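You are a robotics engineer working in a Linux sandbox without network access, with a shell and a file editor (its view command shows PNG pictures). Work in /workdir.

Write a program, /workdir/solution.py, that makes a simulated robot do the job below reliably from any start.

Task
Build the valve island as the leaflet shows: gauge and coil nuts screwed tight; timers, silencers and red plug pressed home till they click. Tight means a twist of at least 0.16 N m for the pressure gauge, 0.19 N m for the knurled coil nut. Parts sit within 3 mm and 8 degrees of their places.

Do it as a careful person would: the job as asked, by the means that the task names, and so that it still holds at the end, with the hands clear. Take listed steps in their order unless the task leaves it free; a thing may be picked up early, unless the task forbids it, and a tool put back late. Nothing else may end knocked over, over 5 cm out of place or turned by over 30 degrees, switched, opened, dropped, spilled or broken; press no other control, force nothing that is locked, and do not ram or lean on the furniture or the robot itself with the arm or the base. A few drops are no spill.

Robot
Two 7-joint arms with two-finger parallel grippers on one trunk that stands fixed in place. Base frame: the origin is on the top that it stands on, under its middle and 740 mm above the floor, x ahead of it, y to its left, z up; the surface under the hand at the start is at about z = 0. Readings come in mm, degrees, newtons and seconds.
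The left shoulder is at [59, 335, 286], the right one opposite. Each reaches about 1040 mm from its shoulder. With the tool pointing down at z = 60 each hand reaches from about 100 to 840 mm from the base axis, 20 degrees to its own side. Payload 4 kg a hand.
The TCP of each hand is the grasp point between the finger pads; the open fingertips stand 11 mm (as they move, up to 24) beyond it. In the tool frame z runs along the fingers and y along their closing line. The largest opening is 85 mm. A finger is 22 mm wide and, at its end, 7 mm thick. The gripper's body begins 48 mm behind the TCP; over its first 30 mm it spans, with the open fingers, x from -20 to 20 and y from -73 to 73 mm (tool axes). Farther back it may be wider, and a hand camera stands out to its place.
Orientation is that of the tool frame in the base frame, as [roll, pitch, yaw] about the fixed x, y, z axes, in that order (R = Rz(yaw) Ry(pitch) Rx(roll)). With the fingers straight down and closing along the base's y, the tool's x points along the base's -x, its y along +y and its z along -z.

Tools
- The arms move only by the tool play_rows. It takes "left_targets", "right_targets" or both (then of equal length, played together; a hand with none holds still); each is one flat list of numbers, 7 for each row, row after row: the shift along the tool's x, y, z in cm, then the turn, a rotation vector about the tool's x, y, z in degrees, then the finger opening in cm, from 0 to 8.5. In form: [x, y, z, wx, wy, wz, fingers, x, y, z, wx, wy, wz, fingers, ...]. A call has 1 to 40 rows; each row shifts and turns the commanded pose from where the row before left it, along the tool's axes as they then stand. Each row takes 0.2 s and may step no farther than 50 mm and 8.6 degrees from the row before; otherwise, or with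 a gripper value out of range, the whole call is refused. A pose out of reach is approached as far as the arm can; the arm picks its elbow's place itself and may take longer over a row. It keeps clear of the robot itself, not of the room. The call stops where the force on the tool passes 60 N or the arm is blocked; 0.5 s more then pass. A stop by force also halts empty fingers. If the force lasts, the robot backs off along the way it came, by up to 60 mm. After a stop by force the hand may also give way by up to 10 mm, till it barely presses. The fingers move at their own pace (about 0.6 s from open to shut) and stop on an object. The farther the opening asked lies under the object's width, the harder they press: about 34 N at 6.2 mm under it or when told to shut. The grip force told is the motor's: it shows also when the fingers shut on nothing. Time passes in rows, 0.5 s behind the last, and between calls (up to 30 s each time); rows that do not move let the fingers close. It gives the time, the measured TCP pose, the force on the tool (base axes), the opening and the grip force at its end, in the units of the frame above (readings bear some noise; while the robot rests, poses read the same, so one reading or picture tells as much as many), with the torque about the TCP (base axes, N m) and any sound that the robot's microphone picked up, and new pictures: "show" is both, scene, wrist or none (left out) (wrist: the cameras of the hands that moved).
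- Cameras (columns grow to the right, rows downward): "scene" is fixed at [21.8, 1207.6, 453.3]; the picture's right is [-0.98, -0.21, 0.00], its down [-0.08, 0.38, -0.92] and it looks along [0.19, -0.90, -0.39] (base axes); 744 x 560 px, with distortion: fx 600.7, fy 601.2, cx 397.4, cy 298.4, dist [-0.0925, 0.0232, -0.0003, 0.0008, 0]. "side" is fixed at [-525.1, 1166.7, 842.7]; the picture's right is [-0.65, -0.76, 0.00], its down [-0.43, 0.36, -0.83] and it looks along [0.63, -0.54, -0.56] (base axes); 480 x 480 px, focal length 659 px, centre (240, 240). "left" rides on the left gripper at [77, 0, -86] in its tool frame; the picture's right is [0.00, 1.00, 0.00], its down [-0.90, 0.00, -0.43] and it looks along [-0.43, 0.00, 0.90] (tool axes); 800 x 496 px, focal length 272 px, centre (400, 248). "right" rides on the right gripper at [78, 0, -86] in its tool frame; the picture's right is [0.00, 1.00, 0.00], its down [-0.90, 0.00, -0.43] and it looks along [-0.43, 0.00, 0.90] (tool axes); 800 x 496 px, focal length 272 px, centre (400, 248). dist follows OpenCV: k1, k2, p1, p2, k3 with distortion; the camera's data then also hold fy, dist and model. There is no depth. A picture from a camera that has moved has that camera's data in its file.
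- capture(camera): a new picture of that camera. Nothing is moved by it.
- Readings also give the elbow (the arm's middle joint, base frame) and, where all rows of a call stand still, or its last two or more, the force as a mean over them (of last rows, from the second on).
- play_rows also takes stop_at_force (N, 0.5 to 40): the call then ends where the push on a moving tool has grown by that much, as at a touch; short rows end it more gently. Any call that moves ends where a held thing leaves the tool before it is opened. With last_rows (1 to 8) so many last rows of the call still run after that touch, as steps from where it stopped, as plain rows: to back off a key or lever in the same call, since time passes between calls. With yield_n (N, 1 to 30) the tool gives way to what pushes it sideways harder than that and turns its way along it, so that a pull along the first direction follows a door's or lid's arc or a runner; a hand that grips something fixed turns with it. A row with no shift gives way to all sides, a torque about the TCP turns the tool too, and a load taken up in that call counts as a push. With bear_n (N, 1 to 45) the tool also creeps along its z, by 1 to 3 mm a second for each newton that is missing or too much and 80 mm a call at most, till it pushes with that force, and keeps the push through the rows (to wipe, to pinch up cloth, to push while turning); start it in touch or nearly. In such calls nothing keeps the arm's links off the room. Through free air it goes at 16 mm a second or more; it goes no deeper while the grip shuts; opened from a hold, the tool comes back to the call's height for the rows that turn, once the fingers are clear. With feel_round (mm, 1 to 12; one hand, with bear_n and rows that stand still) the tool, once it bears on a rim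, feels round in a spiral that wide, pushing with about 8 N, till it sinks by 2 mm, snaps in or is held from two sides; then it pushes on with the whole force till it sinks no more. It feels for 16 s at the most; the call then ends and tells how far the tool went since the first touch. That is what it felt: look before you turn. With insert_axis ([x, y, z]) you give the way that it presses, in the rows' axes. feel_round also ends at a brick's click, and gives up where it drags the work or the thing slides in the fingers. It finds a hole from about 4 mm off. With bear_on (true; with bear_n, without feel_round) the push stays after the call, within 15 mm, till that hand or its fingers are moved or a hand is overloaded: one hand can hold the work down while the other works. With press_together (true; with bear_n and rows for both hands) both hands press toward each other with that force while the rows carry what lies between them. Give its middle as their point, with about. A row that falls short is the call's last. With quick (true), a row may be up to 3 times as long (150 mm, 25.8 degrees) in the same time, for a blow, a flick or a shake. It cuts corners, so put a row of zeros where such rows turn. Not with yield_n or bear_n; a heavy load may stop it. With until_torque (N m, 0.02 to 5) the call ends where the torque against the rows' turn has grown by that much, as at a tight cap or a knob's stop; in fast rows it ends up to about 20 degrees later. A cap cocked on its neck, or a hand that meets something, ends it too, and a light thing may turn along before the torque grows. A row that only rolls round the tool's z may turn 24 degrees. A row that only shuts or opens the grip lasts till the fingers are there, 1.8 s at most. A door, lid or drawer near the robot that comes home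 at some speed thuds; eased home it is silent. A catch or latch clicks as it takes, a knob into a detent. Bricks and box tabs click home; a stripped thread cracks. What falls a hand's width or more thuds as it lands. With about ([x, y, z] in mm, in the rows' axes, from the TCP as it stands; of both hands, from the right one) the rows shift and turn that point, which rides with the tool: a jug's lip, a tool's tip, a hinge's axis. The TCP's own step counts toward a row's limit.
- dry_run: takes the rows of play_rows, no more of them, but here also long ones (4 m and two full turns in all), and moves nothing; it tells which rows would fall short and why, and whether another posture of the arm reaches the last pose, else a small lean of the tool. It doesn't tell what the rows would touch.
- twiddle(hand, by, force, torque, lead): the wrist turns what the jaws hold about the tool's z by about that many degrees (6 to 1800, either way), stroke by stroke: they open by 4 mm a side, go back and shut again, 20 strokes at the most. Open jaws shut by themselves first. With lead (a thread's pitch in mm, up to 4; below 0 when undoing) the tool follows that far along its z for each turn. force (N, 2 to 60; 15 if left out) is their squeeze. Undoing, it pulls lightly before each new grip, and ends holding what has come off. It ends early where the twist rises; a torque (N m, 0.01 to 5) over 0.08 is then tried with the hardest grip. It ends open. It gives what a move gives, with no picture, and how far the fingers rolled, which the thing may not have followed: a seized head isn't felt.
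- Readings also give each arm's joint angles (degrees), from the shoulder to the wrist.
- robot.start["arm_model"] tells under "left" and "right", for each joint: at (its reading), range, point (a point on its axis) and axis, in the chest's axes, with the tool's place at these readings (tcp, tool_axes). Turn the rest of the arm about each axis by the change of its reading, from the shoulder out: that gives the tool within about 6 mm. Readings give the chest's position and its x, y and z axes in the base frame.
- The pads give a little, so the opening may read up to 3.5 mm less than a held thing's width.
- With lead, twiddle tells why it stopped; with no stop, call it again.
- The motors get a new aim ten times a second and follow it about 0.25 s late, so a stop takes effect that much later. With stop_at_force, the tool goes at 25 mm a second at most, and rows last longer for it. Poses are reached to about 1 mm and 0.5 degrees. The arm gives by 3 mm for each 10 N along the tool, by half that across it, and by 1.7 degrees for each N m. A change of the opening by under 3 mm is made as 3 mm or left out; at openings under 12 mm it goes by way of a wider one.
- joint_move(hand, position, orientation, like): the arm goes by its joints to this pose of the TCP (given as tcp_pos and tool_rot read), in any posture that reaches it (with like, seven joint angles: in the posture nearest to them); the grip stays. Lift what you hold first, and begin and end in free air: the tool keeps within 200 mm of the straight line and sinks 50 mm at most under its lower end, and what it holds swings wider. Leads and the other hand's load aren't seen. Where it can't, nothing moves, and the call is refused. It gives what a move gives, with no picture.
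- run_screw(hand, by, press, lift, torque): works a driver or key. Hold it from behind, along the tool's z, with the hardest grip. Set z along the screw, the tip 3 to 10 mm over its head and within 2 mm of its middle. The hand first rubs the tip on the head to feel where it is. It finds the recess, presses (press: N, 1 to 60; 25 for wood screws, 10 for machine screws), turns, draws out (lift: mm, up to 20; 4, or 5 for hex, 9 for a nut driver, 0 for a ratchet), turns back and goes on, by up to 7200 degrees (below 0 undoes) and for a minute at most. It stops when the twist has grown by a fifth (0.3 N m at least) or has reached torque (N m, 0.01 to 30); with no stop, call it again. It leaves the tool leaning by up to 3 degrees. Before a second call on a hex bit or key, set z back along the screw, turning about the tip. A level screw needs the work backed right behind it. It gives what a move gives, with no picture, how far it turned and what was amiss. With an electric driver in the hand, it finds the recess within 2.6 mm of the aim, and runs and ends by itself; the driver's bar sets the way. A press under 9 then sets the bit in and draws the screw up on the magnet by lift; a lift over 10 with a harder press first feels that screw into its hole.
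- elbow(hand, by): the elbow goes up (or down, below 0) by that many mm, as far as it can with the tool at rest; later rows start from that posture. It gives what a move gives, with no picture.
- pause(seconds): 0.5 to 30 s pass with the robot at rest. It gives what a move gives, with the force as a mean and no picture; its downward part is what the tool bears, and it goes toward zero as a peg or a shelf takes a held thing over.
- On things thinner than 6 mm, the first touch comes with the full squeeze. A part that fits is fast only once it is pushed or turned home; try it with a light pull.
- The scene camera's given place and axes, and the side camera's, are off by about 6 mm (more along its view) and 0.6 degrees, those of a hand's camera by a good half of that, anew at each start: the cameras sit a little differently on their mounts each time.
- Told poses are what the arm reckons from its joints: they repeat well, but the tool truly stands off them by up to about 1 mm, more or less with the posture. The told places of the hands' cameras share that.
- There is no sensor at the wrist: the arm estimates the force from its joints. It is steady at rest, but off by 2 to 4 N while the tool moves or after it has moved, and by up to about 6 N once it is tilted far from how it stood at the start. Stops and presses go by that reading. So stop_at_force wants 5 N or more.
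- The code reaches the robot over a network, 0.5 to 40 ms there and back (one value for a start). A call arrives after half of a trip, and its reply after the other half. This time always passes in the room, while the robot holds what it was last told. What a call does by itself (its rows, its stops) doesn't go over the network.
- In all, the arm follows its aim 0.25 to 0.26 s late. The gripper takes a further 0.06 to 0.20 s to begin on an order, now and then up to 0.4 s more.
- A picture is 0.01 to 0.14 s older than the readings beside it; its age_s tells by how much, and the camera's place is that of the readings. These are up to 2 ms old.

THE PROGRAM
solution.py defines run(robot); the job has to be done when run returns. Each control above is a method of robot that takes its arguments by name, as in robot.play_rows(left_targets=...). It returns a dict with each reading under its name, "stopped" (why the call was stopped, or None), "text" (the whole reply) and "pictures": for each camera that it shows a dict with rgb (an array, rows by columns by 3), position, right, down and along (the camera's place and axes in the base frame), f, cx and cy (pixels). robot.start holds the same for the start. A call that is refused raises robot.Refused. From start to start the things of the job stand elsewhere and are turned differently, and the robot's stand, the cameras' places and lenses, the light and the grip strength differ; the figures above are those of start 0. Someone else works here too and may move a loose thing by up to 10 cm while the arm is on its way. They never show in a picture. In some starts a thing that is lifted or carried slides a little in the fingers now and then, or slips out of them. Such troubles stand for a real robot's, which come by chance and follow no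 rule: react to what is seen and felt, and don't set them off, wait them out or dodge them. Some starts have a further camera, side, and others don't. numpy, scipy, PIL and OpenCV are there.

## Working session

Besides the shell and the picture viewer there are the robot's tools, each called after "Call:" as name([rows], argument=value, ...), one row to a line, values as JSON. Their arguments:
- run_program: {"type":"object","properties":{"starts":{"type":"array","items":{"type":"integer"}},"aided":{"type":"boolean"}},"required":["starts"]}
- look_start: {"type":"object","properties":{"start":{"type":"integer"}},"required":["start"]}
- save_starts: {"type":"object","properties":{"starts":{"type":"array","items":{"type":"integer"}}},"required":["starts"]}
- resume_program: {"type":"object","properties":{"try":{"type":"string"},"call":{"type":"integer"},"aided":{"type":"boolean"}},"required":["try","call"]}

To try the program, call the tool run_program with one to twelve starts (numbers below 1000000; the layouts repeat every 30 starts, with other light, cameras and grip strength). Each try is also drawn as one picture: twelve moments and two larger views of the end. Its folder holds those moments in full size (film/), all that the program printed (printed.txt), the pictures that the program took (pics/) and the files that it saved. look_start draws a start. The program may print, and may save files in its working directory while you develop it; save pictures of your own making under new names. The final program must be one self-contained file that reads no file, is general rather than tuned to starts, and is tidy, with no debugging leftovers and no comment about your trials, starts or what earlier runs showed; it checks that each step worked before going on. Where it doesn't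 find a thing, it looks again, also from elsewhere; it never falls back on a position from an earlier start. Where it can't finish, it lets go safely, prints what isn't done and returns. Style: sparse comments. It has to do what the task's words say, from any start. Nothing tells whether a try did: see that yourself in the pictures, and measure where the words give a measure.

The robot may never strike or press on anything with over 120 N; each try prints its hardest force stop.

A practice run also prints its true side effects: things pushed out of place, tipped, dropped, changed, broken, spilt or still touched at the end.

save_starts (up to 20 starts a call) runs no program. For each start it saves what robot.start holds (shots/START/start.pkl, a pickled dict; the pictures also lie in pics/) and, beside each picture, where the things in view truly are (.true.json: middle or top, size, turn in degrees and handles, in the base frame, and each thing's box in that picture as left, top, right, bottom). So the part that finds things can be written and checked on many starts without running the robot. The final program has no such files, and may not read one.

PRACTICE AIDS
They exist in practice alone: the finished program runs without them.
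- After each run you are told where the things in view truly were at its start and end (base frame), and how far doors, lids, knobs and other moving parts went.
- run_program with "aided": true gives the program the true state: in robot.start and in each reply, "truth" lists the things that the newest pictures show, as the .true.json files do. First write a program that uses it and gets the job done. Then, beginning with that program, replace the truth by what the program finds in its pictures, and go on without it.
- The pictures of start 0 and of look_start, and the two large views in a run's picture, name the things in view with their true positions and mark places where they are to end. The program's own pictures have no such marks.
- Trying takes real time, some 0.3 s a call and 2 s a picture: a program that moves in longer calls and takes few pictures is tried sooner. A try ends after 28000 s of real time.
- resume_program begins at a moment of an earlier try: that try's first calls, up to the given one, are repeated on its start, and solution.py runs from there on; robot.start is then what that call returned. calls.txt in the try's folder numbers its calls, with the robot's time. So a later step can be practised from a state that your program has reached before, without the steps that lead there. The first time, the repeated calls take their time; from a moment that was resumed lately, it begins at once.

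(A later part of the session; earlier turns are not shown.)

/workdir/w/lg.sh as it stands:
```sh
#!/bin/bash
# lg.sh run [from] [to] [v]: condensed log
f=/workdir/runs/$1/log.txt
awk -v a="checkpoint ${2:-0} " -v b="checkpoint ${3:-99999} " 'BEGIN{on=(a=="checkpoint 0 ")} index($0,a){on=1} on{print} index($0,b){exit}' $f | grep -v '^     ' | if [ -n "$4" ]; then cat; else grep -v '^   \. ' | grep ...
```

Call:
run_program(starts=[37,42,47,30,32,33,35,39,40,41,45,46], aided=true)

```text
start 37: the program ran to its end; ended at 854 s after 383 calls; force stops 0; side effects: none; picture: runs/032_start37/film.png
truly, at the start (base frame, mm): black solenoid coil middle [383.0, 604.0, 18.0], turned -27.0 degrees; black solenoid coil middle [197.0, 417.0, 18.0], turned -127.0 degrees; black solenoid coil middle [404.0, 437.0, 18.0], turned -105.0 degrees; bronze silencer middle [454.0, 577.0, 8.0], turned -129.0 degrees; bronze silencer middle [156.0, 788.0, 8.0], turned 24.0 degrees; red blanking plug middle [124.0, 602.0, 7.0], turned -121.0 degrees; pressure gauge middle [325.0, 691.0, 20.0], turned -1.0 degrees; knurled coil nut middle [161.0, 254.0, 7.0], turned 172.0 degrees; yellow cycle timer middle [298.0, 309.0, 15.0], turned 154.0 degrees; knurled coil nut middle [176.0, 596.0, 7.0], turned -68.0 degrees; yellow cycle timer middle [386.0, 506.0, 15.0], turned -162.0 degrees; knurled coil nut middle [23.0, 417.0, 7.0], turned -1.0 degrees; yellow cycle timer middle [301.0, 409.0, 15.0], turned 77.0 degrees; large red gauge cup middle [392.0, 116.0, 38.0], turned -90.0 degrees; grey console deck middle [393.0, -40.0, 5.0], turned -90.0 degrees; leaflet middle [614.0, -40.0, 133.0], turned -90.0 degrees
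truly, at the end (base frame, mm): black solenoid coil middle [287.0, 621.0, 50.0], turned -90.0 degrees; black solenoid coil middle [286.0, 565.0, 50.0], turned -90.0 degrees; black solenoid coil middle [287.0, 509.0, 50.0], turned -90.0 degrees; bronze silencer middle [217.0, 492.0, 46.0], turned -27.0 degrees; bronze silencer middle [217.0, 638.0, 46.0], turned 133.0 degrees; red blanking plug middle [217.0, 595.0, 37.0], turned 142.0 degrees; pressure gauge middle [217.0, 545.0, 45.0], turned 82.0 degrees; knurled coil nut middle [302.0, 565.0, 75.0], turned 176.0 degrees; yellow cycle timer middle [270.0, 565.0, 67.0], turned -91.0 degrees; knurled coil nut middle [302.0, 621.0, 75.0], turned 147.0 degrees; yellow cycle timer middle [271.0, 621.0, 67.0], turned -90.0 degrees; knurled coil nut middle [302.0, 509.0, 75.0], turned -12.0 degrees; yellow cycle timer middle [271.0, 509.0, 67.0], turned 90.0 degrees; leaflet middle [453.0, -725.0, 133.0], turned -90.0 degrees; clamp sleeve middle [314.0, -285.0, 30.0], turned -90.0 degrees

start 42: the program ran to its end; ended at 1039 s after 483 calls; force stops 0; side effects: none; picture: runs/032_start42/film.png
truly, at the start (base frame, mm): black solenoid coil middle [33.0, 604.0, 18.0], turned -74.0 degrees; black solenoid coil middle [350.0, 488.0, 18.0], turned -75.0 degrees; black solenoid coil middle [48.0, 488.0, 18.0], turned -149.0 degrees; bronze silencer middle [184.0, 395.0, 8.0], turned 140.0 degrees; bronze silencer middle [420.0, 470.0, 8.0], turned 79.0 degrees; red blanking plug middle [129.0, 669.0, 7.0], turned -108.0 degrees; pressure gauge middle [371.0, 602.0, 19.0], turned 89.0 degrees; knurled coil nut middle [348.0, 367.0, 7.0], turned 144.0 degrees; yellow cycle timer middle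 [227.0, 331.0, 15.0], turned -99.0 degrees; knurled coil nut middle [149.0, 328.0, 7.0], turned -101.0 degrees; yellow cycle timer middle [410.0, 362.0, 15.0], turned -74.0 degrees; knurled coil nut middle [5.0, 240.0, 7.0], turned 106.0 degrees; yellow cycle timer middle [399.0, 554.0, 15.0], turned 31.0 degrees; large red gauge cup middle [342.0, 66.0, 38.0], turned -90.0 degrees; datum ball middle [342.0, 138.0, 22.0], turned 180.0 degrees; brass anvil middle [281.0, 115.0, 8.0], turned -90.0 degrees
truly, at the end (base frame, mm): black solenoid coil middle [236.0, 459.0, 50.0], turned -90.0 degrees; black solenoid coil middle [236.0, 571.0, 50.0], turned -90.0 degrees; black solenoid coil middle [236.0, 515.0, 50.0], turned -90.0 degrees; bronze silencer middle [167.0, 442.0, 46.0], turned -74.0 degrees; bronze silencer middle [167.0, 588.0, 46.0], turned -173.0 degrees; red blanking plug middle [167.0, 545.0, 37.0], turned 132.0 degrees; pressure gauge middle [167.0, 495.0, 45.0], turned 155.0 degrees; knurled coil nut middle [252.0, 515.0, 75.0], turned -111.0 degrees; yellow cycle timer middle [220.0, 459.0, 67.0], turned -90.0 degrees; knurled coil nut middle [252.0, 459.0, 75.0], turned -42.0 degrees; yellow cycle timer middle [220.0, 515.0, 67.0], turned -89.0 degrees; knurled coil nut middle [252.0, 571.0, 75.0], turned 109.0 degrees; yellow cycle timer middle [220.0, 571.0, 67.0], turned 90.0 degrees; clamp sleeve middle [264.0, -335.0, 30.0], turned -90.0 degrees; leaflet middle [403.0, -775.0, 133.0], turned -90.0 degrees; blue clamp finger middle [342.0, -329.0, 5.0], turned -90.0 degrees
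Trying again: the right hand didn't get to its place.
Trying again: the coil nut slipped out of the fingers.

start 47: the program ran to its end; ended at 944 s after 369 calls; force stops 0; side effects: none; picture: runs/032_start47/film.png
truly, at the start (base frame, mm): black solenoid coil middle [311.0, 307.0, 18.0], turned 9.0 degrees; black solenoid coil middle [402.0, 218.0, 18.0], turned -101.0 degrees; black solenoid coil middle [246.0, 15.0, 18.0], turned 126.0 degrees; bronze silencer middle [117.0, 138.0, 8.0], turned -157.0 degrees; bronze silencer middle [124.0, 440.0, 8.0], turned 177.0 degrees; red blanking plug middle [279.0, 435.0, 7.0], turned 100.0 degrees; pressure gauge middle [174.0, 446.0, 20.0], turned 180.0 degrees; knurled coil nut middle [407.0, 12.0, 7.0], turned -25.0 degrees; yellow cycle timer middle [292.0, 136.0, 15.0], turned 132.0 degrees; knurled coil nut middle [281.0, -65.0, 7.0], turned -81.0 degrees; yellow cycle timer middle [236.0, 328.0, 15.0], turned -1.0 degrees; knurled coil nut middle [288.0, 200.0, 7.0], turned 139.0 degrees; yellow cycle timer middle [193.0, -48.0, 15.0], turned 15.0 degrees; brass thumb nut middle [342.0, -100.0, 7.0], turned -180.0 degrees; brass anvil middle [281.0, -115.0, 8.0], turned -90.0 degrees; datum ball middle [342.0, -162.0, 22.0], turned -180.0 degrees
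truly, at the end (base frame, mm): black solenoid coil middle [236.0, 271.0, 50.0], turned -89.0 degrees; black solenoid coil middle [236.0, 215.0, 50.0], turned -90.0 degrees; black solenoid coil middle [236.0, 159.0, 50.0], turned -90.0 degrees; bronze silencer middle [117.0, 138.0, 8.0], turned -157.0 degrees; bronze silencer middle [124.0, 440.0, 8.0], turned 177.0 degrees; red blanking plug middle [279.0, 435.0, 7.0], turned 100.0 degrees; pressure gauge middle [167.0, 195.0, 45.0], turned -130.0 degrees; knurled coil nut middle [289.0, 166.0, 7.0], turned 1.0 degrees; yellow cycle timer middle [293.0, 127.0, 15.0], turned 133.0 degrees; knurled coil nut middle [252.0, 159.0, 75.0], turned -169.0 degrees; yellow cycle timer middle [236.0, 328.0, 15.0], turned -1.0 degrees; knurled coil nut middle [252.0, 215.0, 75.0], turned -115.0 degrees; yellow cycle timer middle [193.0, -48.0, 15.0], turned 15.0 degrees; small green gauge cup middle [342.0, -546.0, 38.0], turned -90.0 degrees; clamp sleeve middle [264.0, -580.0, 30.0], turned -90.0 degrees; leaflet middle [564.0, -390.0, 133.0], turned -90.0 degrees
Trying again: the right hand didn't get to its place.
Trying again: the coil nut slipped out of the fingers.
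Trying again: the coil nut was hemmed in, and has been pushed aside.
Trying again: the coil nut was hemmed in, and has been pushed aside.
Trying again: the coil nut was hemmed in, and has been pushed aside.
Trying again: the coil nut was hemmed in, and has been pushed aside.
Trying again: the coil nut was hemmed in, and has been pushed aside.
Trying again: the coil nut was hemmed in, and has been pushed aside.
Trying again: the coil nut can't be reached: the fingers met something.
Trying again: the coil nut was hemmed in, and has been pushed aside.
Trying again: there is no way to take the coil nut where it lies.
Trying again: there is no way to take the coil nut where it lies.
Trying again: there is no way to take the coil nut where it lies.
Trying again: there is no way to take the coil nut where it lies.
Not done: 1 of 3, coil nut.
Not done: 3 of 3, timer.
Not done: 2 of 2, silencer.
Not done: 1 of 1, red plug.

start 30: the program ran to its end; ended at 1456 s after 621 calls; force stops 0; side effects: none; picture: runs/032_start30/film.png
truly, at the start (base frame, mm): black solenoid coil middle [286.0, 396.0, 18.0], turned 81.0 degrees; black solenoid coil middle [414.0, 314.0, 18.0], turned -114.0 degrees; black solenoid coil middle [310.0, 575.0, 18.0], turned -142.0 degrees; bronze silencer middle [127.0, 680.0, 8.0], turned -115.0 degrees; bronze silencer middle [428.0, 603.0, 8.0], turned -15.0 degrees; red blanking plug middle [415.0, 504.0, 7.0], turned 17.0 degrees; pressure gauge middle [376.0, 414.0, 19.0], turned -180.0 degrees; knurled coil nut middle [316.0, 297.0, 7.0], turned -61.0 degrees; yellow cycle timer middle [267.0, 261.0, 15.0], turned 171.0 degrees; knurled coil nut middle [437.0, 243.0, 7.0], turned 24.0 degrees; yellow cycle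 timer middle [136.0, 229.0, 15.0], turned 105.0 degrees; knurled coil nut middle [90.0, 527.0, 7.0], turned -128.0 degrees; yellow cycle timer middle [208.0, 340.0, 15.0], turned -44.0 degrees; leaflet middle [564.0, 515.0, 133.0], turned -90.0 degrees; large red gauge cup middle [342.0, 66.0, 38.0], turned -90.0 degrees; datum ball middle [342.0, 138.0, 22.0], turned 180.0 degrees
truly, at the end (base frame, mm): black solenoid coil middle [236.0, 459.0, 50.0], turned -90.0 degrees; black solenoid coil middle [236.0, 515.0, 50.0], turned -90.0 degrees; black solenoid coil middle [236.0, 571.0, 50.0], turned -89.0 degrees; bronze silencer middle [127.0, 680.0, 8.0], turned -115.0 degrees; bronze silencer middle [428.0, 603.0, 8.0], turned -15.0 degrees; red blanking plug middle [415.0, 504.0, 7.0], turned 17.0 degrees; pressure gauge middle [167.0, 495.0, 45.0], turned -165.0 degrees; knurled coil nut middle [252.0, 571.0, 75.0], turned -87.0 degrees; yellow cycle timer middle [267.0, 261.0, 15.0], turned 171.0 degrees; knurled coil nut middle [522.0, 287.0, 7.0], turned 110.0 degrees; yellow cycle timer middle [136.0, 229.0, 15.0], turned 105.0 degrees; knurled coil nut middle [252.0, 515.0, 75.0], turned 132.0 degrees; yellow cycle timer middle [208.0, 340.0, 15.0], turned -44.0 degrees; clamp sleeve middle [264.0, -335.0, 30.0], turned -90.0 degrees; leaflet middle [403.0, -775.0, 133.0], turned -90.0 degrees; blue clamp finger middle [342.0, -329.0, 5.0], turned -90.0 degrees
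Trying again: the coil nut slipped out of the fingers.
Trying again: no coil nut is to be seen.
Trying again: no coil nut is to be seen.
Trying again: no coil nut is to be seen.
Trying again: no coil nut is to be seen.
Trying again: no coil nut is to be seen.
Trying again: no coil nut is to be seen.
Trying again: the coil nut isn't between the fingers.
Trying again: no coil nut is to be seen.
Trying again: no coil nut is to be seen.
Trying again: no coil nut is to be seen.
Trying again: no coil nut is to be seen.
Trying again: the coil nut isn't where it was seen.
Trying again: no coil nut is to be seen.
Not done: 1 of 3, coil nut.
Not done: 3 of 3, timer.
Not done: 2 of 2, silencer.
Not done: 1 of 1, red plug.

start 32: the program ran to its end; ended at 908 s after 416 calls; force stops 0; side effects: none; picture: runs/032_start32/film.png
truly, at the start (base frame, mm): black solenoid coil middle [264.0, 320.0, 18.0], turned -18.0 degrees; black solenoid coil middle [424.0, 329.0, 18.0], turned 3.0 degrees; black solenoid coil middle [401.0, 621.0, 18.0], turned 132.0 degrees; bronze silencer middle [336.0, 785.0, 8.0], turned 168.0 degrees; bronze silencer middle [412.0, 447.0, 8.0], turned 33.0 degrees; red blanking plug middle [478.0, 635.0, 7.0], turned 121.0 degrees; pressure gauge middle [143.0, 611.0, 19.0], turned 119.0 degrees; knurled coil nut middle [392.0, 410.0, 7.0], turned 102.0 degrees; yellow cycle timer middle [187.0, 689.0, 15.0], turned 18.0 degrees; knurled coil nut middle [294.0, 403.0, 7.0], turned -110.0 degrees; yellow cycle timer middle [385.0, 541.0, 15.0], turned 175.0 degrees; knurled coil nut middle [114.0, 504.0, 7.0], turned -122.0 degrees; yellow cycle timer middle [218.0, 396.0, 15.0], turned -40.0 degrees; large red gauge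 cup middle [392.0, 116.0, 38.0], turned -90.0 degrees; grey console deck middle [393.0, -40.0, 5.0], turned -90.0 degrees; leaflet middle [614.0, -40.0, 133.0], turned -90.0 degrees
truly, at the end (base frame, mm): black solenoid coil middle [286.0, 565.0, 50.0], turned -90.0 degrees; black solenoid coil middle [286.0, 509.0, 50.0], turned -90.0 degrees; black solenoid coil middle [286.0, 621.0, 50.0], turned -90.0 degrees; bronze silencer middle [217.0, 492.0, 46.0], turned -14.0 degrees; bronze silencer middle [217.0, 638.0, 46.0], turned -180.0 degrees; red blanking plug middle [217.0, 595.0, 37.0], turned 170.0 degrees; pressure gauge middle [217.0, 545.0, 45.0], turned 90.0 degrees; knurled coil nut middle [302.0, 621.0, 75.0], turned -149.0 degrees; yellow cycle timer middle [271.0, 509.0, 67.0], turned -90.0 degrees; knurled coil nut middle [302.0, 509.0, 75.0], turned -94.0 degrees; yellow cycle timer middle [270.0, 622.0, 67.0], turned -90.0 degrees; knurled coil nut middle [302.0, 565.0, 75.0], turned -177.0 degrees; yellow cycle timer middle [270.0, 565.0, 67.0], turned -90.0 degrees; leaflet middle [453.0, -725.0, 133.0], turned -90.0 degrees; clamp sleeve middle [314.0, -285.0, 30.0], turned -90.0 degrees

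start 33: the program ran to its end; ended at 916 s after 409 calls; force stops 0; side effects: none; picture: runs/032_start33/film.png
truly, at the start (base frame, mm): black solenoid coil middle [466.0, -42.0, 18.0], turned -154.0 degrees; black solenoid coil middle [363.0, 265.0, 18.0], turned 125.0 degrees; black solenoid coil middle [348.0, 45.0, 18.0], turned 145.0 degrees; bronze silencer middle [376.0, 184.0, 8.0], turned -143.0 degrees; bronze silencer middle [400.0, 139.0, 8.0], turned -100.0 degrees; red blanking plug middle [328.0, 377.0, 7.0], turned -18.0 degrees; pressure gauge middle [172.0, 241.0, 19.0], turned -76.0 degrees; knurled coil nut middle [334.0, -26.0, 7.0], turned -90.0 degrees; yellow cycle timer middle [94.0, 187.0, 15.0], turned -49.0 degrees; knurled coil nut middle [178.0, 50.0, 7.0], turned 50.0 degrees; yellow cycle timer middle [260.0, 300.0, 15.0], turned -160.0 degrees; knurled coil nut middle [351.0, -107.0, 7.0], turned -89.0 degrees; yellow cycle timer middle [94.0, 82.0, 15.0], turned 75.0 degrees; brass thumb nut middle [392.0, -150.0, 7.0], turned 180.0 degrees; brass anvil middle [331.0, -165.0, 8.0], turned -90.0 degrees; blue riser middle [270.0, -182.0, 32.0], turned -90.0 degrees
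truly, at the end (base frame, mm): black solenoid coil middle [286.0, 165.0, 50.0], turned -90.0 degrees; black solenoid coil middle [286.0, 221.0, 50.0], turned -90.0 degrees; black solenoid coil middle [286.0, 109.0, 50.0], turned -90.0 degrees; bronze silencer middle [217.0, 92.0, 46.0], turned -47.0 degrees; bronze silencer middle [217.0, 238.0, 46.0], turned -98.0 degrees; red blanking plug middle [217.0, 195.0, 37.0], turned 167.0 degrees; pressure gauge middle [217.0, 145.0, 45.0], turned -30.0 degrees; knurled coil nut middle [302.0, 165.0, 75.0], turned 152.0 degrees; yellow cycle timer middle [270.0, 165.0, 67.0], turned -90.0 degrees; knurled coil nut middle [302.0, 221.0, 75.0], turned 52.0 degrees; yellow cycle timer middle [270.0, 109.0, 67.0], turned -89.0 degrees; knurled coil nut middle [302.0, 109.0, 75.0], turned -161.0 degrees; yellow cycle timer middle [270.0, 221.0, 67.0], turned -90.0 degrees; small green gauge cup middle [392.0, -596.0, 38.0], turned -90.0 degrees; clamp sleeve middle [314.0, -630.0, 30.0], turned -90.0 degrees; grey console deck middle [393.0, -440.0, 5.0], turned -90.0 degrees
Trying again: the silencer slipped out of the fingers.

start 35: the program ran to its end; ended at 979 s after 438 calls; force stops 0; side effects: none; picture: runs/032_start35/film.png
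truly, at the start (base frame, mm): black solenoid coil middle [121.0, 231.0, 18.0], turned -69.0 degrees; black solenoid coil middle [256.0, -37.0, 18.0], turned 131.0 degrees; black solenoid coil middle [394.0, 265.0, 18.0], turned 81.0 degrees; bronze silencer middle [344.0, 139.0, 8.0], turned -113.0 degrees; bronze silencer middle [135.0, 385.0, 8.0], turned 30.0 degrees; red blanking plug middle [150.0, 157.0, 7.0], turned -179.0 degrees; pressure gauge middle [156.0, 318.0, 19.0], turned 11.0 degrees; knurled coil nut middle [166.0, -20.0, 7.0], turned 145.0 degrees; yellow cycle timer middle [127.0, 101.0, 15.0], turned -124.0 degrees; knurled coil nut middle [346.0, 38.0, 7.0], turned -173.0 degrees; yellow cycle timer middle [459.0, 92.0, 15.0], turned -125.0 degrees; knurled coil nut middle [408.0, 167.0, 7.0], turned 32.0 degrees; yellow cycle timer middle [413.0, -40.0, 15.0], turned 11.0 degrees; leaflet middle [605.0, 183.0, 133.0], turned -90.0 degrees; brass thumb nut middle [392.0, -150.0, 7.0], turned 180.0 degrees; brass anvil middle [331.0, -165.0, 8.0], turned -90.0 degrees
truly, at the end (base frame, mm): black solenoid coil middle [286.0, 165.0, 50.0], turned -90.0 degrees; black solenoid coil middle [286.0, 109.0, 50.0], turned -90.0 degrees; black solenoid coil middle [286.0, 221.0, 50.0], turned -89.0 degrees; bronze silencer middle [217.0, 238.0, 46.0], turned -140.0 degrees; bronze silencer middle [217.0, 92.0, 46.0], turned -134.0 degrees; red blanking plug middle [217.0, 195.0, 37.0], turned 167.0 degrees; pressure gauge middle [217.0, 145.0, 45.0], turned -64.0 degrees; knurled coil nut middle [302.0, 221.0, 75.0], turned 90.0 degrees; yellow cycle timer middle [270.0, 221.0, 67.0], turned -90.0 degrees; knurled coil nut middle [302.0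, 165.0, 75.0], turned -169.0 degrees; yellow cycle timer middle [270.0, 165.0, 67.0], turned -90.0 degrees; knurled coil nut middle [302.0, 109.0, 75.0], turned 52.0 degrees; yellow cycle timer middle [270.0, 109.0, 67.0], turned 90.0 degrees; small green gauge cup middle [392.0, -596.0, 38.0], turned -90.0 degrees; clamp sleeve middle [314.0, -630.0, 30.0], turned -90.0 degrees; grey console deck middle [393.0, -440.0, 5.0], turned -90.0 degrees
Trying again: the pressure gauge slipped out of the fingers.

start 39: the program ran to its end; ended at 916 s after 413 calls; force stops 0; side effects: none; picture: runs/032_start39/film.png
truly, at the start (base frame, mm): black solenoid coil middle [302.0, 435.0, 18.0], turned 140.0 degrees; black solenoid coil middle [130.0, 713.0, 18.0], turned 153.0 degrees; black solenoid coil middle [445.0, 516.0, 18.0], turned -5.0 degrees; bronze silencer middle [487.0, 635.0, 8.0], turned 112.0 degrees; bronze silencer middle [346.0, 628.0, 8.0], turned -54.0 degrees; red blanking plug middle [453.0, 759.0, 7.0], turned 4.0 degrees; pressure gauge middle [222.0, 792.0, 19.0], turned 32.0 degrees; knurled coil nut middle [227.0, 323.0, 7.0], turned -14.0 degrees; yellow cycle timer middle [165.0, 439.0, 15.0], turned 26.0 degrees; knurled coil nut middle [389.0, 473.0, 7.0], turned -117.0 degrees; yellow cycle timer middle [117.0, 602.0, 15.0], turned -29.0 degrees; knurled coil nut middle [382.0, 315.0, 7.0], turned 43.0 degrees; yellow cycle timer middle [254.0, 261.0, 15.0], turned -98.0 degrees; large red gauge cup middle [392.0, 116.0, 38.0], turned -90.0 degrees; blue riser middle [270.0, 160.0, 32.0], turned -90.0 degrees; datum ball middle [392.0, 188.0, 22.0], turned 180.0 degrees
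truly, at the end (base frame, mm): black solenoid coil middle [287.0, 565.0, 50.0], turned -90.0 degrees; black solenoid coil middle [286.0, 621.0, 50.0], turned -90.0 degrees; black solenoid coil middle [286.0, 509.0, 50.0], turned -90.0 degrees; bronze silencer middle [217.0, 492.0, 46.0], turned -54.0 degrees; bronze silencer middle [217.0, 638.0, 46.0], turned 121.0 degrees; red blanking plug middle [217.0, 595.0, 37.0], turned -125.0 degrees; pressure gauge middle [217.0, 545.0, 45.0], turned 28.0 degrees; knurled coil nut middle [302.0, 565.0, 75.0], turned 9.0 degrees; yellow cycle timer middle [270.0, 509.0, 67.0], turned -90.0 degrees; knurled coil nut middle [302.0, 621.0, 75.0], turned -174.0 degrees; yellow cycle timer middle [270.0, 621.0, 67.0], turned 90.0 degrees; knurled coil nut middle [302.0, 509.0, 75.0], turned 65.0 degrees; yellow cycle timer middle [271.0, 565.0, 67.0], turned -91.0 degrees; leaflet middle [453.0, -725.0, 133.0], turned -90.0 degrees; clamp sleeve middle [314.0, -285.0, 30.0], turned -90.0 degrees
Trying again: the silencer doesn't find its way in.
Trying again: the red plug isn't between the fingers.

start 40: the program ran to its end; ended at 801 s after 366 calls; force stops 0; side effects: none; picture: runs/032_start40/film.png
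truly, at the start (base frame, mm): black solenoid coil middle [403.0, 621.0, 18.0], turned -4.0 degrees; black solenoid coil middle [466.0, 586.0, 18.0], turned -20.0 degrees; black solenoid coil middle [456.0, 498.0, 18.0], turned 3.0 degrees; bronze silencer middle [235.0, 779.0, 8.0], turned 1.0 degrees; bronze silencer middle [153.0, 595.0, 8.0], turned 72.0 degrees; red blanking plug middle [446.0, 715.0, 7.0], turned -40.0 degrees; pressure gauge middle [164.0, 746.0, 19.0], turned -178.0 degrees; knurled coil nut middle [93.0, 427.0, 7.0], turned -62.0 degrees; yellow cycle timer middle [290.0, 394.0, 15.0], turned 9.0 degrees; knurled coil nut middle [288.0, 325.0, 7.0], turned -155.0 degrees; yellow cycle timer middle [384.0, 484.0, 15.0], turned 163.0 degrees; knurled coil nut middle [372.0, 374.0, 7.0], turned 77.0 degrees; yellow cycle timer middle [153.0, 665.0, 15.0], turned 106.0 degrees; large red gauge cup middle [392.0, 116.0, 38.0], turned -90.0 degrees; grey console deck middle [393.0, -40.0, 5.0], turned -90.0 degrees; leaflet middle [614.0, -40.0, 133.0], turned -90.0 degrees
truly, at the end (base frame, mm): black solenoid coil middle [286.0, 621.0, 50.0], turned -90.0 degrees; black solenoid coil middle [286.0, 565.0, 50.0], turned -90.0 degrees; black solenoid coil middle [286.0, 509.0, 50.0], turned -90.0 degrees; bronze silencer middle [217.0, 492.0, 46.0], turned -47.0 degrees; bronze silencer middle [217.0, 638.0, 46.0], turned 140.0 degrees; red blanking plug middle [217.0, 595.0, 37.0], turned 173.0 degrees; pressure gauge middle [217.0, 545.0, 45.0], turned 139.0 degrees; knurled coil nut middle [302.0, 565.0, 75.0], turned -76.0 degrees; yellow cycle timer middle [270.0, 565.0, 67.0], turned 90.0 degrees; knurled coil nut middle [302.0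, 509.0, 75.0], turned -123.0 degrees; yellow cycle timer middle [270.0, 509.0, 67.0], turned 90.0 degrees; knurled coil nut middle [302.0, 621.0, 75.0], turned 91.0 degrees; yellow cycle timer middle [270.0, 621.0, 67.0], turned 90.0 degrees; leaflet middle [453.0, -725.0, 133.0], turned -90.0 degrees; clamp sleeve middle [314.0, -285.0, 30.0], turned -90.0 degrees

start 41: the program ran to its end; ended at 828 s after 383 calls; force stops 0; side effects: none; picture: runs/032_start41/film.png
truly, at the start (base frame, mm): black solenoid coil middle [437.0, 696.0, 18.0], turned 13.0 degrees; black solenoid coil middle [172.0, 375.0, 18.0], turned -52.0 degrees; black solenoid coil middle [336.0, 373.0, 18.0], turned -105.0 degrees; bronze silencer middle [143.0, 685.0, 8.0], turned 87.0 degrees; bronze silencer middle [426.0, 807.0, 8.0], turned 31.0 degrees; red blanking plug middle [175.0, 627.0, 7.0], turned 36.0 degrees; pressure gauge middle [317.0, 796.0, 19.0], turned -165.0 degrees; knurled coil nut middle [463.0, 422.0, 7.0], turned 56.0 degrees; yellow cycle timer middle [142.0, 550.0, 15.0], turned 73.0 degrees; knurled coil nut middle [248.0, 325.0, 7.0], turned 96.0 degrees; yellow cycle timer middle [372.0, 486.0, 15.0], turned 51.0 degrees; knurled coil nut middle [361.0, 554.0, 7.0], turned 135.0 degrees; yellow cycle timer middle [278.0, 275.0, 15.0], turned 41.0 degrees; large red gauge cup middle [392.0, 116.0, 38.0], turned -90.0 degrees; grey console deck middle [393.0, -40.0, 5.0], turned -90.0 degrees; leaflet middle [614.0, -40.0, 133.0], turned -90.0 degrees
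truly, at the end (base frame, mm): black solenoid coil middle [287.0, 621.0, 50.0], turned -90.0 degrees; black solenoid coil middle [286.0, 565.0, 50.0], turned -91.0 degrees; black solenoid coil middle [286.0, 509.0, 50.0], turned -90.0 degrees; bronze silencer middle [217.0, 638.0, 46.0], turned 133.0 degrees; bronze silencer middle [217.0, 492.0, 46.0], turned -65.0 degrees; red blanking plug middle [217.0, 595.0, 37.0], turned -169.0 degrees; pressure gauge middle [217.0, 545.0, 45.0], turned -165.0 degrees; knurled coil nut middle [302.0, 621.0, 75.0], turned 18.0 degrees; yellow cycle timer middle [271.0, 621.0, 67.0], turned 91.0 degrees; knurled coil nut middle [302.0, 509.0, 75.0], turned -123.0 degrees; yellow cycle timer middle [270.0, 509.0, 67.0], turned 89.0 degrees; knurled coil nut middle [302.0, 565.0, 75.0], turned -128.0 degrees; yellow cycle timer middle [270.0, 565.0, 67.0], turned 88.0 degrees; leaflet middle [453.0, -725.0, 133.0], turned -90.0 degrees; clamp sleeve middle [314.0, -285.0, 30.0], turned -90.0 degrees
Trying again: the coil isn't where it was seen.

start 45: the program ran to its end; ended at 866 s after 409 calls; force stops 0; side effects: none; picture: runs/032_start45/film.png
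truly, at the start (base frame, mm): black solenoid coil middle [378.0, 560.0, 18.0], turned 5.0 degrees; black solenoid coil middle [336.0, 381.0, 18.0], turned 95.0 degrees; black solenoid coil middle [415.0, 685.0, 18.0], turned -2.0 degrees; bronze silencer middle [251.0, 658.0, 8.0], turned 168.0 degrees; bronze silencer middle [315.0, 585.0, 8.0], turned -128.0 degrees; red blanking plug middle [329.0, 742.0, 7.0], turned 145.0 degrees; pressure gauge middle [108.0, 740.0, 19.0], turned -116.0 degrees; knurled coil nut middle [131.0, 549.0, 7.0], turned 168.0 degrees; yellow cycle timer middle [266.0, 369.0, 15.0], turned -82.0 degrees; knurled coil nut middle [400.0, 327.0, 7.0], turned 148.0 degrees; yellow cycle timer middle [290.0, 453.0, 15.0], turned -105.0 degrees; knurled coil nut middle [169.0, 284.0, 7.0], turned 97.0 degrees; yellow cycle timer middle [311.0, 293.0, 15.0], turned -141.0 degrees; large red gauge cup middle [342.0, 66.0, 38.0], turned -90.0 degrees; datum ball middle [342.0, 138.0, 22.0], turned 180.0 degrees; brass anvil middle [281.0, 115.0, 8.0], turned -90.0 degrees
truly, at the end (base frame, mm): black solenoid coil middle [236.0, 571.0, 50.0], turned -90.0 degrees; black solenoid coil middle [237.0, 515.0, 50.0], turned -90.0 degrees; black solenoid coil middle [236.0, 459.0, 50.0], turned -90.0 degrees; bronze silencer middle [167.0, 442.0, 46.0], turned -74.0 degrees; bronze silencer middle [167.0, 588.0, 46.0], turned -179.0 degrees; red blanking plug middle [167.0, 545.0, 37.0], turned -75.0 degrees; pressure gauge middle [167.0, 495.0, 45.0], turned -101.0 degrees; knurled coil nut middle [252.0, 515.0, 75.0], turned 48.0 degrees; yellow cycle timer middle [220.0, 459.0, 67.0], turned -90.0 degrees; knurled coil nut middle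 [252.0, 571.0, 75.0], turned 0.0 degrees; yellow cycle timer middle [221.0, 515.0, 67.0], turned -90.0 degrees; knurled coil nut middle [252.0, 459.0, 75.0], turned 171.0 degrees; yellow cycle timer middle [220.0, 571.0, 67.0], turned 90.0 degrees; clamp sleeve middle [264.0, -335.0, 30.0], turned -90.0 degrees; leaflet middle [403.0, -775.0, 133.0], turned -90.0 degrees; blue clamp finger middle [342.0, -329.0, 5.0], turned -90.0 degrees

start 46: the program ran to its end; ended at 1036 s after 450 calls; force stops 0; side effects: none; picture: runs/032_start46/film.png
truly, at the start (base frame, mm): black solenoid coil middle [388.0, 591.0, 18.0], turned -77.0 degrees; black solenoid coil middle [381.0, 336.0, 18.0], turned 57.0 degrees; black solenoid coil middle [354.0, 471.0, 18.0], turned -93.0 degrees; bronze silencer middle [176.0, 690.0, 8.0], turned 4.0 degrees; bronze silencer middle [344.0, 640.0, 8.0], turned 55.0 degrees; red blanking plug middle [266.0, 408.0, 7.0], turned -175.0 degrees; pressure gauge middle [97.0, 545.0, 19.0], turned 177.0 degrees; knurled coil nut middle [149.0, 568.0, 7.0], turned -68.0 degrees; yellow cycle timer middle [424.0, 536.0, 15.0], turned -150.0 degrees; knurled coil nut middle [164.0, 477.0, 7.0], turned -135.0 degrees; yellow cycle timer middle [144.0, 381.0, 15.0], turned 75.0 degrees; knurled coil nut middle [221.0, 312.0, 7.0], turned 116.0 degrees; yellow cycle timer middle [283.0, 366.0, 15.0], turned 66.0 degrees; large red gauge cup middle [392.0, 116.0, 38.0], turned -90.0 degrees; grey console deck middle [393.0, -40.0, 5.0], turned -90.0 degrees; brass anvil middle [331.0, 165.0, 8.0], turned -90.0 degrees
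truly, at the end (base frame, mm): black solenoid coil middle [286.0, 564.0, 50.0], turned -90.0 degrees; black solenoid coil middle [286.0, 621.0, 50.0], turned -90.0 degrees; black solenoid coil middle [287.0, 509.0, 50.0], turned -90.0 degrees; bronze silencer middle [217.0, 492.0, 46.0], turned -71.0 degrees; bronze silencer middle [217.0, 638.0, 46.0], turned 131.0 degrees; red blanking plug middle [217.0, 595.0, 37.0], turned -146.0 degrees; pressure gauge middle [217.0, 545.0, 45.0], turned -167.0 degrees; knurled coil nut middle [302.0, 621.0, 75.0], turned 171.0 degrees; yellow cycle timer middle [270.0, 621.0, 67.0], turned -90.0 degrees; knurled coil nut middle [302.0, 565.0, 75.0], turned 149.0 degrees; yellow cycle timer middle [271.0, 509.0, 67.0], turned 90.0 degrees; knurled coil nut middle [302.0, 509.0, 75.0], turned 117.0 degrees; yellow cycle timer middle [270.0, 564.0, 67.0], turned -90.0 degrees; leaflet middle [453.0, -725.0, 133.0], turned -90.0 degrees; clamp sleeve middle [314.0, -285.0, 30.0], turned -90.0 degrees
Trying again: the coil doesn't find its way in.
Trying again: the coil isn't where it was seen.
Trying again: the red plug slipped out of the fingers.
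```

```bash
cd /workdir; grep -n '!!\|checkpoint' runs/032_start30/log.txt | cut -c1-100 | sed -n 5,50p; grep -n '!!\|checkpoint' runs/032_start47/log.txt | cut -c1-100 | sed -n 5,50p
```

```text
378:== checkpoint 87 fitted 2 cpu 40
441:== checkpoint 105 fitted 3 cpu 41
496:== checkpoint 121 fitted 3 cpu 45
559:== checkpoint 139 fitted 4 cpu 46
643:== checkpoint 186 fitted 5 cpu 48
721:== checkpoint 229 fitted 6 cpu 49
742:!! Trying again: the coil nut slipped out of the fingers.
744:== checkpoint 239 fitted 6 cpu 49
897:!! Trying again: no coil nut is to be seen.
898:== checkpoint 270 fitted 6 cpu 65
1057:!! Trying again: no coil nut is to be seen.
1058:== checkpoint 299 fitted 6 cpu 84
1218:!! Trying again: no coil nut is to be seen.
1219:== checkpoint 327 fitted 6 cpu 106
1442:!! Trying again: no coil nut is to be seen.
1443:== checkpoint 354 fitted 6 cpu 127
1602:!! Trying again: no coil nut is to be seen.
1603:== checkpoint 381 fitted 6 cpu 150
1761:!! Trying again: no coil nut is to be seen.
1762:== checkpoint 409 fitted 6 cpu 171
2042:!! Trying again: the coil nut isn't between the fingers.
2044:== checkpoint 445 fitted 6 cpu 193
2202:!! Trying again: no coil nut is to be seen.
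2203:== checkpoint 475 fitted 6 cpu 210
2358:!! Trying again: no coil nut is to be seen.
2359:== checkpoint 504 fitted 6 cpu 230
2520:!! Trying again: no coil nut is to be seen.
2521:== checkpoint 533 fitted 6 cpu 253
2762:!! Trying again: no coil nut is to be seen.
2763:== checkpoint 562 fitted 6 cpu 274
2920:!! Trying again: the coil nut isn't where it was seen.
2922:== checkpoint 591 fitted 6 cpu 297
3072:!! Trying again: no coil nut is to be seen.
3075:!! Not done: 1 of 3, coil nut.
3076:!! Not done: 3 of 3, timer.
3077:!! Not done: 2 of 2, silencer.
3078:!! Not done: 1 of 1, red plug.
370:== checkpoint 39 fitted 0 cpu 69
425:== checkpoint 56 fitted 0 cpu 77
496:== checkpoint 92 fitted 1 cpu 78
553:== checkpoint 108 fitted 2 cpu 79
616:== checkpoint 126 fitted 3 cpu 80
700:== checkpoint 143 fitted 4 cpu 87
720:!! Trying again: the coil nut slipped out of the fingers.
722:== checkpoint 152 fitted 4 cpu 88
837:== checkpoint 201 fitted 5 cpu 92
913:== checkpoint 243 fitted 6 cpu 93
933:!! Trying again: the coil nut was hemmed in, and has been pushed aside.
935:== checkpoint 253 fitted 6 cpu 100
984:!! Trying again: the coil nut was hemmed in, and has been pushed aside.
986:== checkpoint 268 fitted 6 cpu 109
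1037:!! Trying again: the coil nut was hemmed in, and has been pushed aside.
1039:== checkpoint 283 fitted 6 cpu 119
1186:!! Trying again: the coil nut was hemmed in, and has been pushed aside.
1188:== checkpoint 298 fitted 6 cpu 133
1312:!! Trying again: the coil nut was hemmed in, and has been pushed aside.
1314:== checkpoint 313 fitted 6 cpu 146
1390:!! Trying again: the coil nut was hemmed in, and has been pushed aside.
1392:== checkpoint 328 fitted 6 cpu 158
1527:!! Trying again: the coil nut can't be reached: the fingers met something.
1529:== checkpoint 339 fitted 6 cpu 165
1628:!! Trying again: the coil nut was hemmed in, and has been pushed aside.
1630:== checkpoint 356 fitted 6 cpu 186
1678:!! Trying again: there is no way to take the coil nut where it lies.
1679:== checkpoint 362 fitted 6 cpu 196
1682:!! Trying again: there is no way to take the coil nut where it lies.
1685:!! Trying again: there is no way to take the coil nut where it lies.
1805:!! Trying again: there is no way to take the coil nut where it lies.
1807:!! Not done: 1 of 3, coil nut.
1808:!! Not done: 3 of 3, timer.
1809:!! Not done: 2 of 2, silencer.
1810:!! Not done: 1 of 1, red plug.
```

```bash
cd /workdir; W=230 bash w/lg.sh 032_start30 229 239 v; echo; W=230 bash w/lg.sh 032_start47 143 152 v; W=230 bash w/lg.sh 032_start47 243 362 | grep -v '^   '
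```

```text
== checkpoint 229 fitted 6 cpu 49
pick left coil nut [436.81,243.0,7.02] cost 25.25 <[433.3, 236.8, 29.4] z[0.13, 0.23, -0.97] x[-0.48, -0.84, -0.26]> [-26.0,37.0,121.0,37.0,25.0,60.0] None 25 10
   . 230 t580 l n1 [252.7,515.0,151.1] e [0.1,-0.2,0.2] 0.4 F [1.8,0.0,-0.4] Tz -0.11 w 34.90 q [7,13,60,132,-16,42,20]
   . 231 t585 l n22 [434.0,236.9,85.7] e [0.7,0.1,1.3] 0.2 F [-0.1,1.9,0.3] Tz -0.08 w 34.90 q [35,30,13,119,17,31,81]
view 26 <[434.0, 236.9, 85.7] z[0.13, 0.23, -0.97] x[-0.48, -0.84, -0.26]> [0.15,-0.05,-0.21] [0.05,0.49,0.24]
  rests 0:0.46 0:0.46 1:0.18 2:0.20
confirm coil nut [0.93,-0.05,-0.11] 0.28 0.46
   . 233 t586 l n1 [435.5,237.2,72.2] e [1.2,0.3,0.7] 0.4 F [0.7,1.4,0.7] Tz 0.14 w 34.90 q [35,32,13,120,17,29,81]
   . 234 t587 l n6 [433.9,236.1,43.5] e [-0.4,-0.8,0.0] 0.4 F [0.0,0.5,1.4] Tz 0.02 w 34.90 q [36,36,14,121,18,24,79]
   . 235 t588 l n2 [434.2,237.7,34.4] e [-0.1,0.8,-0.1] 0.4 F [0.7,0.2,0.6] Tz 0.15 w 34.90 q [36,37,14,121,18,22,78]
   . 236 t589 l n2 [434.6,237.0,29.4] e [0.3,0.1,-0.1] 0.4 F [1.0,1.2,-0.1] Tz 0.12 w 34.90 q [36,38,14,121,18,21,78]
   . 237 t590 l n1 [434.5,237.1,29.3] e [0.2,0.2,-0.2] 0.4 F [1.0,1.2,-0.1] Tz 0.12 w 24.80 q [36,38,14,121,18,21,78]
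put True <[252.6, 458.8, 68.1] z[-0.0, 0.0, 1.0] x[1.0, -0.01, 0.0]> cost 23.92 <[250.8, 465.4, 97.4] z[0.07, -0.25, -0.97] x[-0.24, 0.93, -0.26]> [51.0,20.0,136.0,-21.0,35.0,-35.0]
   . 238 t592 l n34 [413.8,305.7,107.0] e [163.0,-159.7,-11.7] 170.4 F [0.6,-1.0,1.0] Tz -0.02 w 0.00 q [28,25,20,121,5,36,70] STOP the held thing left the tool; the co
trouble 
!! Trying again: the coil nut slipped out of the fingers.
   . 239 t593 l n2 [413.3,305.9,162.2] e [-0.5,0.2,0.2] 0.1 F [0.8,1.6,0.1] Tz -0.03 w 0.00 q [29,18,20,117,7,46,70]
== checkpoint 239 fitted 6 cpu 49

== checkpoint 143 fitted 4 cpu 87
pick right coil nut [406.76,11.53,7.02] cost 22.73 <[400.7, 15.1, 29.4] z[0.22, -0.13, -0.97] x[0.84, -0.48, 0.26]> [55.0,44.0,101.0,-26.0,36.0,106.0] None 25 10
   . 144 t363 r n6 [400.4,14.4,83.7] e [-0.3,-0.7,-0.7] 0.5 F [-1.9,1.2,-2.2] Tz -0.07 w 36.40 q [60,38,9,100,14,41,-94]
view 31 <[400.4, 14.4, 83.7] z[0.22, -0.12, -0.97] x[0.84, -0.48, 0.26]> [0.07,-0.02,-0.0] [-1.46,-0.52,0.06]
  rests 0:0.49 0:0.49 1:0.10 2:0.25
confirm coil nut [0.71,-0.33,-0.06] 0.07 0.49
   . 146 t364 r n1 [400.3,15.2,71.0] e [-1.1,0.5,-0.4] 0.4 F [-1.6,0.3,-1.3] Tz 0.06 w 36.40 q [61,40,9,101,14,39,-94]
   . 147 t366 r n6 [402.3,13.9,43.8] e [0.9,-0.8,0.4] 0.4 F [-1.4,0.6,-1.9] Tz 0.01 w 36.40 q [61,42,10,102,14,35,-95]
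   . 148 t367 r n2 [401.6,15.1,34.6] e [0.2,0.4,0.2] 0.4 F [-0.4,0.4,-1.6] Tz 0.05 w 36.40 q [61,44,10,102,14,34,-95]
   . 149 t368 r n2 [400.7,15.0,29.8] e [-0.7,0.3,0.4] 0.4 F [-0.8,0.4,-1.4] Tz -0.05 w 36.40 q [61,44,10,102,14,33,-96]
   . 150 t369 r n1 [400.8,15.1,29.9] e [-0.6,0.4,0.5] 0.4 F [-0.8,0.4,-1.2] Tz -0.03 w 24.80 q [61,44,10,102,14,33,-96]
put True <[251.9, 215.0, 67.5] z[-0.0, -0.0, 1.0] x[1.0, 0.0, 0.0]> cost 21.37 <[246.5, 209.5, 97.3] z[0.18, 0.18, -0.97] x[0.68, 0.68, 0.26]> [75.0,40.0,93.0,-13.0,35.0,40.0]
   . 151 t372 r n15 [316.9,143.7,122.7] e [70.4,-65.8,4.1] 28.5 F [-0.2,-0.5,-2.3] Tz 0.03 w 0.00 q [64,37,-5,93,20,44,-65] STOP the held thing left the tool; the co
trouble 
!! Trying again: the coil nut slipped out of the fingers.
   . 152 t373 r n2 [316.8,143.4,178.0] e [-0.1,-0.3,0.3] 0.1 F [0.3,0.4,-3.0] Tz -0.07 w 0.00 q [63,32,-7,89,18,52,-62]
== checkpoint 152 fitted 4 cpu 88
== checkpoint 243 fitted 6 cpu 93
pick right coil nut [361.82,168.96,7.09] cost 562.05 <[396.1, 160.8, 29.2] z[0.17, -0.04, -0.98] x[0.95, -0.25, 0.17]> [61.0,54.0,76.0,-13.0,48.0,84.0] [-41.89,0.0,0.0] 0 0
  rests 2:0.45 2:0.44 0:0.20 1:0.14
confirm coil nut [0.64,-0.13,-0.04] 0.22 0.45
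trouble 
!! Trying again: the coil nut was hemmed in, and has been pushed aside.
== checkpoint 253 fitted 6 cpu 100
found coil nut [340.1,175.36,7.1] <[340.0, 175.4, 14.1] z[0.01, -0.0, -1.0] x[-1.0, -0.0, -0.01]> 0.45
pick right coil nut [340.1,175.36,7.1] cost 562.15 <[349.3, 209.2, 29.2] z[0.09, 0.15, -0.98] x[0.49, 0.85, 0.17]> [62.0,51.0,82.0,-1.0,37.0,2.0] [-0.0,-41.89,0.0] 0 0
  rests 2:0.56 2:0.56 0:0.23 1:0.17
confirm coil nut [0.16,0.71,0.0] 0.03 0.56
trouble 
!! Trying again: the coil nut was hemmed in, and has been pushed aside.
== checkpoint 268 fitted 6 cpu 109
found coil nut [329.1,155.3,7.06] <[329.1, 155.3, 14.1] z[0.0, -0.0, -1.0] x[-1.0, -0.0, -0.0]> 0.52
pick right coil nut [329.1,155.3,7.06] cost 562.24 <[353.3, 129.7, 29.2] z[0.12, -0.12, -0.98] x[0.7, -0.7, 0.17]> [63.0,51.0,81.0,-12.0,51.0,116.0] [-20.95,36.28,0.0] 0 0
  rests 2:0.37 2:0.36 0:0.18 1:0.15
confirm coil nut [0.64,-0.67,-0.03] 0.11 0.37
trouble 
!! Trying again: the coil nut was hemmed in, and has been pushed aside.
== checkpoint 283 fitted 6 cpu 119
found coil nut [312.72,170.01,7.03] <[312.7, 170.0, 14.0] z[0.0, -0.0, -1.0] x[-1.0, 0.0, -0.0]> 0.53
found timer [292.2,136.33,15.29] <[292.1, 136.3, 0.1] z[0.01, -0.0, 1.0] x[0.74, 0.67, -0.01]> 0.59
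found timer [192.95,-47.49,15.24] <[192.9, -47.5, 0.1] z[0.0, -0.0, 1.0] x[-0.26, 0.97, 0.0]> 0.45
found silencer [102.45,130.87,9.33] <[80.7, 127.3, -1.1] z[0.89, 0.15, 0.43] x[-0.41, -0.17, 0.9]> 0.35
pick right coil nut [312.72,170.01,7.03] cost 567.04 <[338.0, 146.4, 29.2] z[0.17, -0.04, -0.98] x[0.95, -0.25, 0.17]> [65.0,50.0,86.0,-14.0,44.0,91.0] [-20.95,36.28,0.0] 0 0
  rests 2:0.42 2:0.42 0:0.21 1:0.13
confirm coil nut [0.61,-0.52,0.0] 179.99 0.42
trouble 
!! Trying again: the coil nut was hemmed in, and has been pushed aside.
== checkpoint 298 fitted 6 cpu 133
found coil nut [297.07,177.67,7.03] <[297.1, 177.7, 14.0] z[-0.0, 0.0, -1.0] x[-1.0, 0.0, 0.0]> 0.54
found silencer [124.1,438.78,7.8] <[148.4, 437.6, 7.8] z[-1.0, 0.05, -0.0] x[-0.0, 0.0, 1.0]> 0.32
found red plug [278.34,434.26,6.63] <[275.5, 449.8, 5.3] z[0.18, -0.98, 0.08] x[-0.02, 0.08, 1.0]> 0.46
pick right coil nut [297.07,177.67,7.03] cost 635.43 <[322.5, 155.3, 29.2] z[0.17, 0.0, -0.98] x[-0.98, 0.0, -0.17]> [67.0,48.0,89.0,-14.0,40.0,-102.0] [-20.95,36.28,0.0] 0 0
  rests 2:0.33 2:0.33 0:0.23 1:0.11
confirm coil nut [-0.9,-0.02,0.01] 89.96 0.33
trouble 
!! Trying again: the coil nut was hemmed in, and has been pushed aside.
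== checkpoint 313 fitted 6 cpu 146
found coil nut [295.07,187.59,7.07] <[295.1, 187.6, 14.1] z[-0.01, 0.0, -1.0] x[-1.0, -0.0, 0.01]> 0.58
pick right coil nut [295.07,187.59,7.07] cost 637.54 <[302.1, 217.5, 29.6] z[-0.34, 0.0, -0.94] x[-0.94, 0.0, 0.34]> [58.0,63.0,56.0,18.0,72.0,-130.0] [-0.0,-41.89,0.0] 0 0
  rests 2:0.52 2:0.52 0:0.35 1:0.15
confirm coil nut [-0.3,-0.17,0.02] 0.07 0.52
trouble 
!! Trying again: the coil nut was hemmed in, and has been pushed aside.
== checkpoint 328 fitted 6 cpu 158
found coil nut [294.98,156.27,7.02] <[295.0, 156.3, 0.0] z[0.0, 0.0, 1.0] x[1.0, 0.0, -0.0]> 0.56
found timer [192.42,-47.41,15.35] <[192.3, -47.6, 0.2] z[0.01, 0.01, 1.0] x[-0.26, 0.97, -0.01]> 0.59
found timer [236.28,328.07,15.31] <[236.2, 328.2, 0.2] z[0.01, -0.01, 1.0] x[0.01, 1.0, 0.01]> 0.50
found silencer [117.3,138.27,7.81] <[139.8, 147.6, 7.8] z[-0.92, -0.38, 0.0] x[0.0, 0.0, 1.0]> 0.46
found silencer [123.7,439.38,7.8] <[148.0, 438.7, 7.8] z[-1.0, 0.03, 0.0] x[0.0, 0.0, 1.0]> 0.33
pick right coil nut [294.98,156.27,7.02] cost 26.41 <[302.1, 156.3, 29.4] z[-0.26, -0.0, -0.97] x[-0.97, -0.0, 0.26]> [56.0,55.0,75.0,15.0,60.0,-132.0] None 25 10
  rests 0:0.39 0:0.40 1:0.10 2:0.45
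confirm coil nut [-0.58,0.04,-0.0] 90.14 0.40
trouble 
!! Trying again: the coil nut can't be reached: the fingers met something.
== checkpoint 339 fitted 6 cpu 165
found coil nut [295.58,158.1,7.03] <[295.6, 158.1, 0.0] z[0.0, 0.0, 1.0] x[1.0, 0.0, -0.0]> 0.54
found timer [292.13,127.22,15.21] <[292.1, 127.3, 0.1] z[0.0, -0.0, 1.0] x[0.73, 0.68, 0.0]> 0.30
pick right coil nut [295.58,158.1,7.03] cost 99.04 <[310.1, 166.5, 29.3] z[-0.32, -0.19, -0.93] x[0.8, 0.46, -0.37]> [58.0,65.0,54.0,10.0,81.0,24.0] None 24 5
  rests 0:0.26 0:0.26 1:0.20 2:0.42
confirm coil nut [-0.03,-0.04,0.07] 179.87 0.42
pick right coil nut [295.55,158.05,7.06] cost 711.95 <[321.0, 135.6, 29.2] z[0.17, -0.0, -0.98] x[0.98, -0.0, 0.17]> [66.0,47.0,93.0,-15.0,37.0,78.0] [-20.95,36.28,0.0] 0 0
  rests 2:0.44 2:0.45 0:0.23 1:0.18
confirm coil nut [0.89,0.21,0.02] 90.02 0.45
trouble 
!! Trying again: the coil nut was hemmed in, and has been pushed aside.
== checkpoint 356 fitted 6 cpu 186
found coil nut [288.69,165.54,7.03] <[288.7, 165.5, 14.0] z[-0.0, 0.0, -1.0] x[-1.0, 0.0, 0.0]> 0.54
pick right coil nut [288.69,165.54,7.03] cost 1071.99 <[271.6, 165.6, -10.4] z[0.87, -0.0, 0.5] x[0.5, 0.0, -0.87]> [97.0,112.0,48.0,-95.0,120.0,-23.0] None 25 10
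trouble 
!! Trying again: there is no way to take the coil nut where it lies.
== checkpoint 362 fitted 6 cpu 196
```

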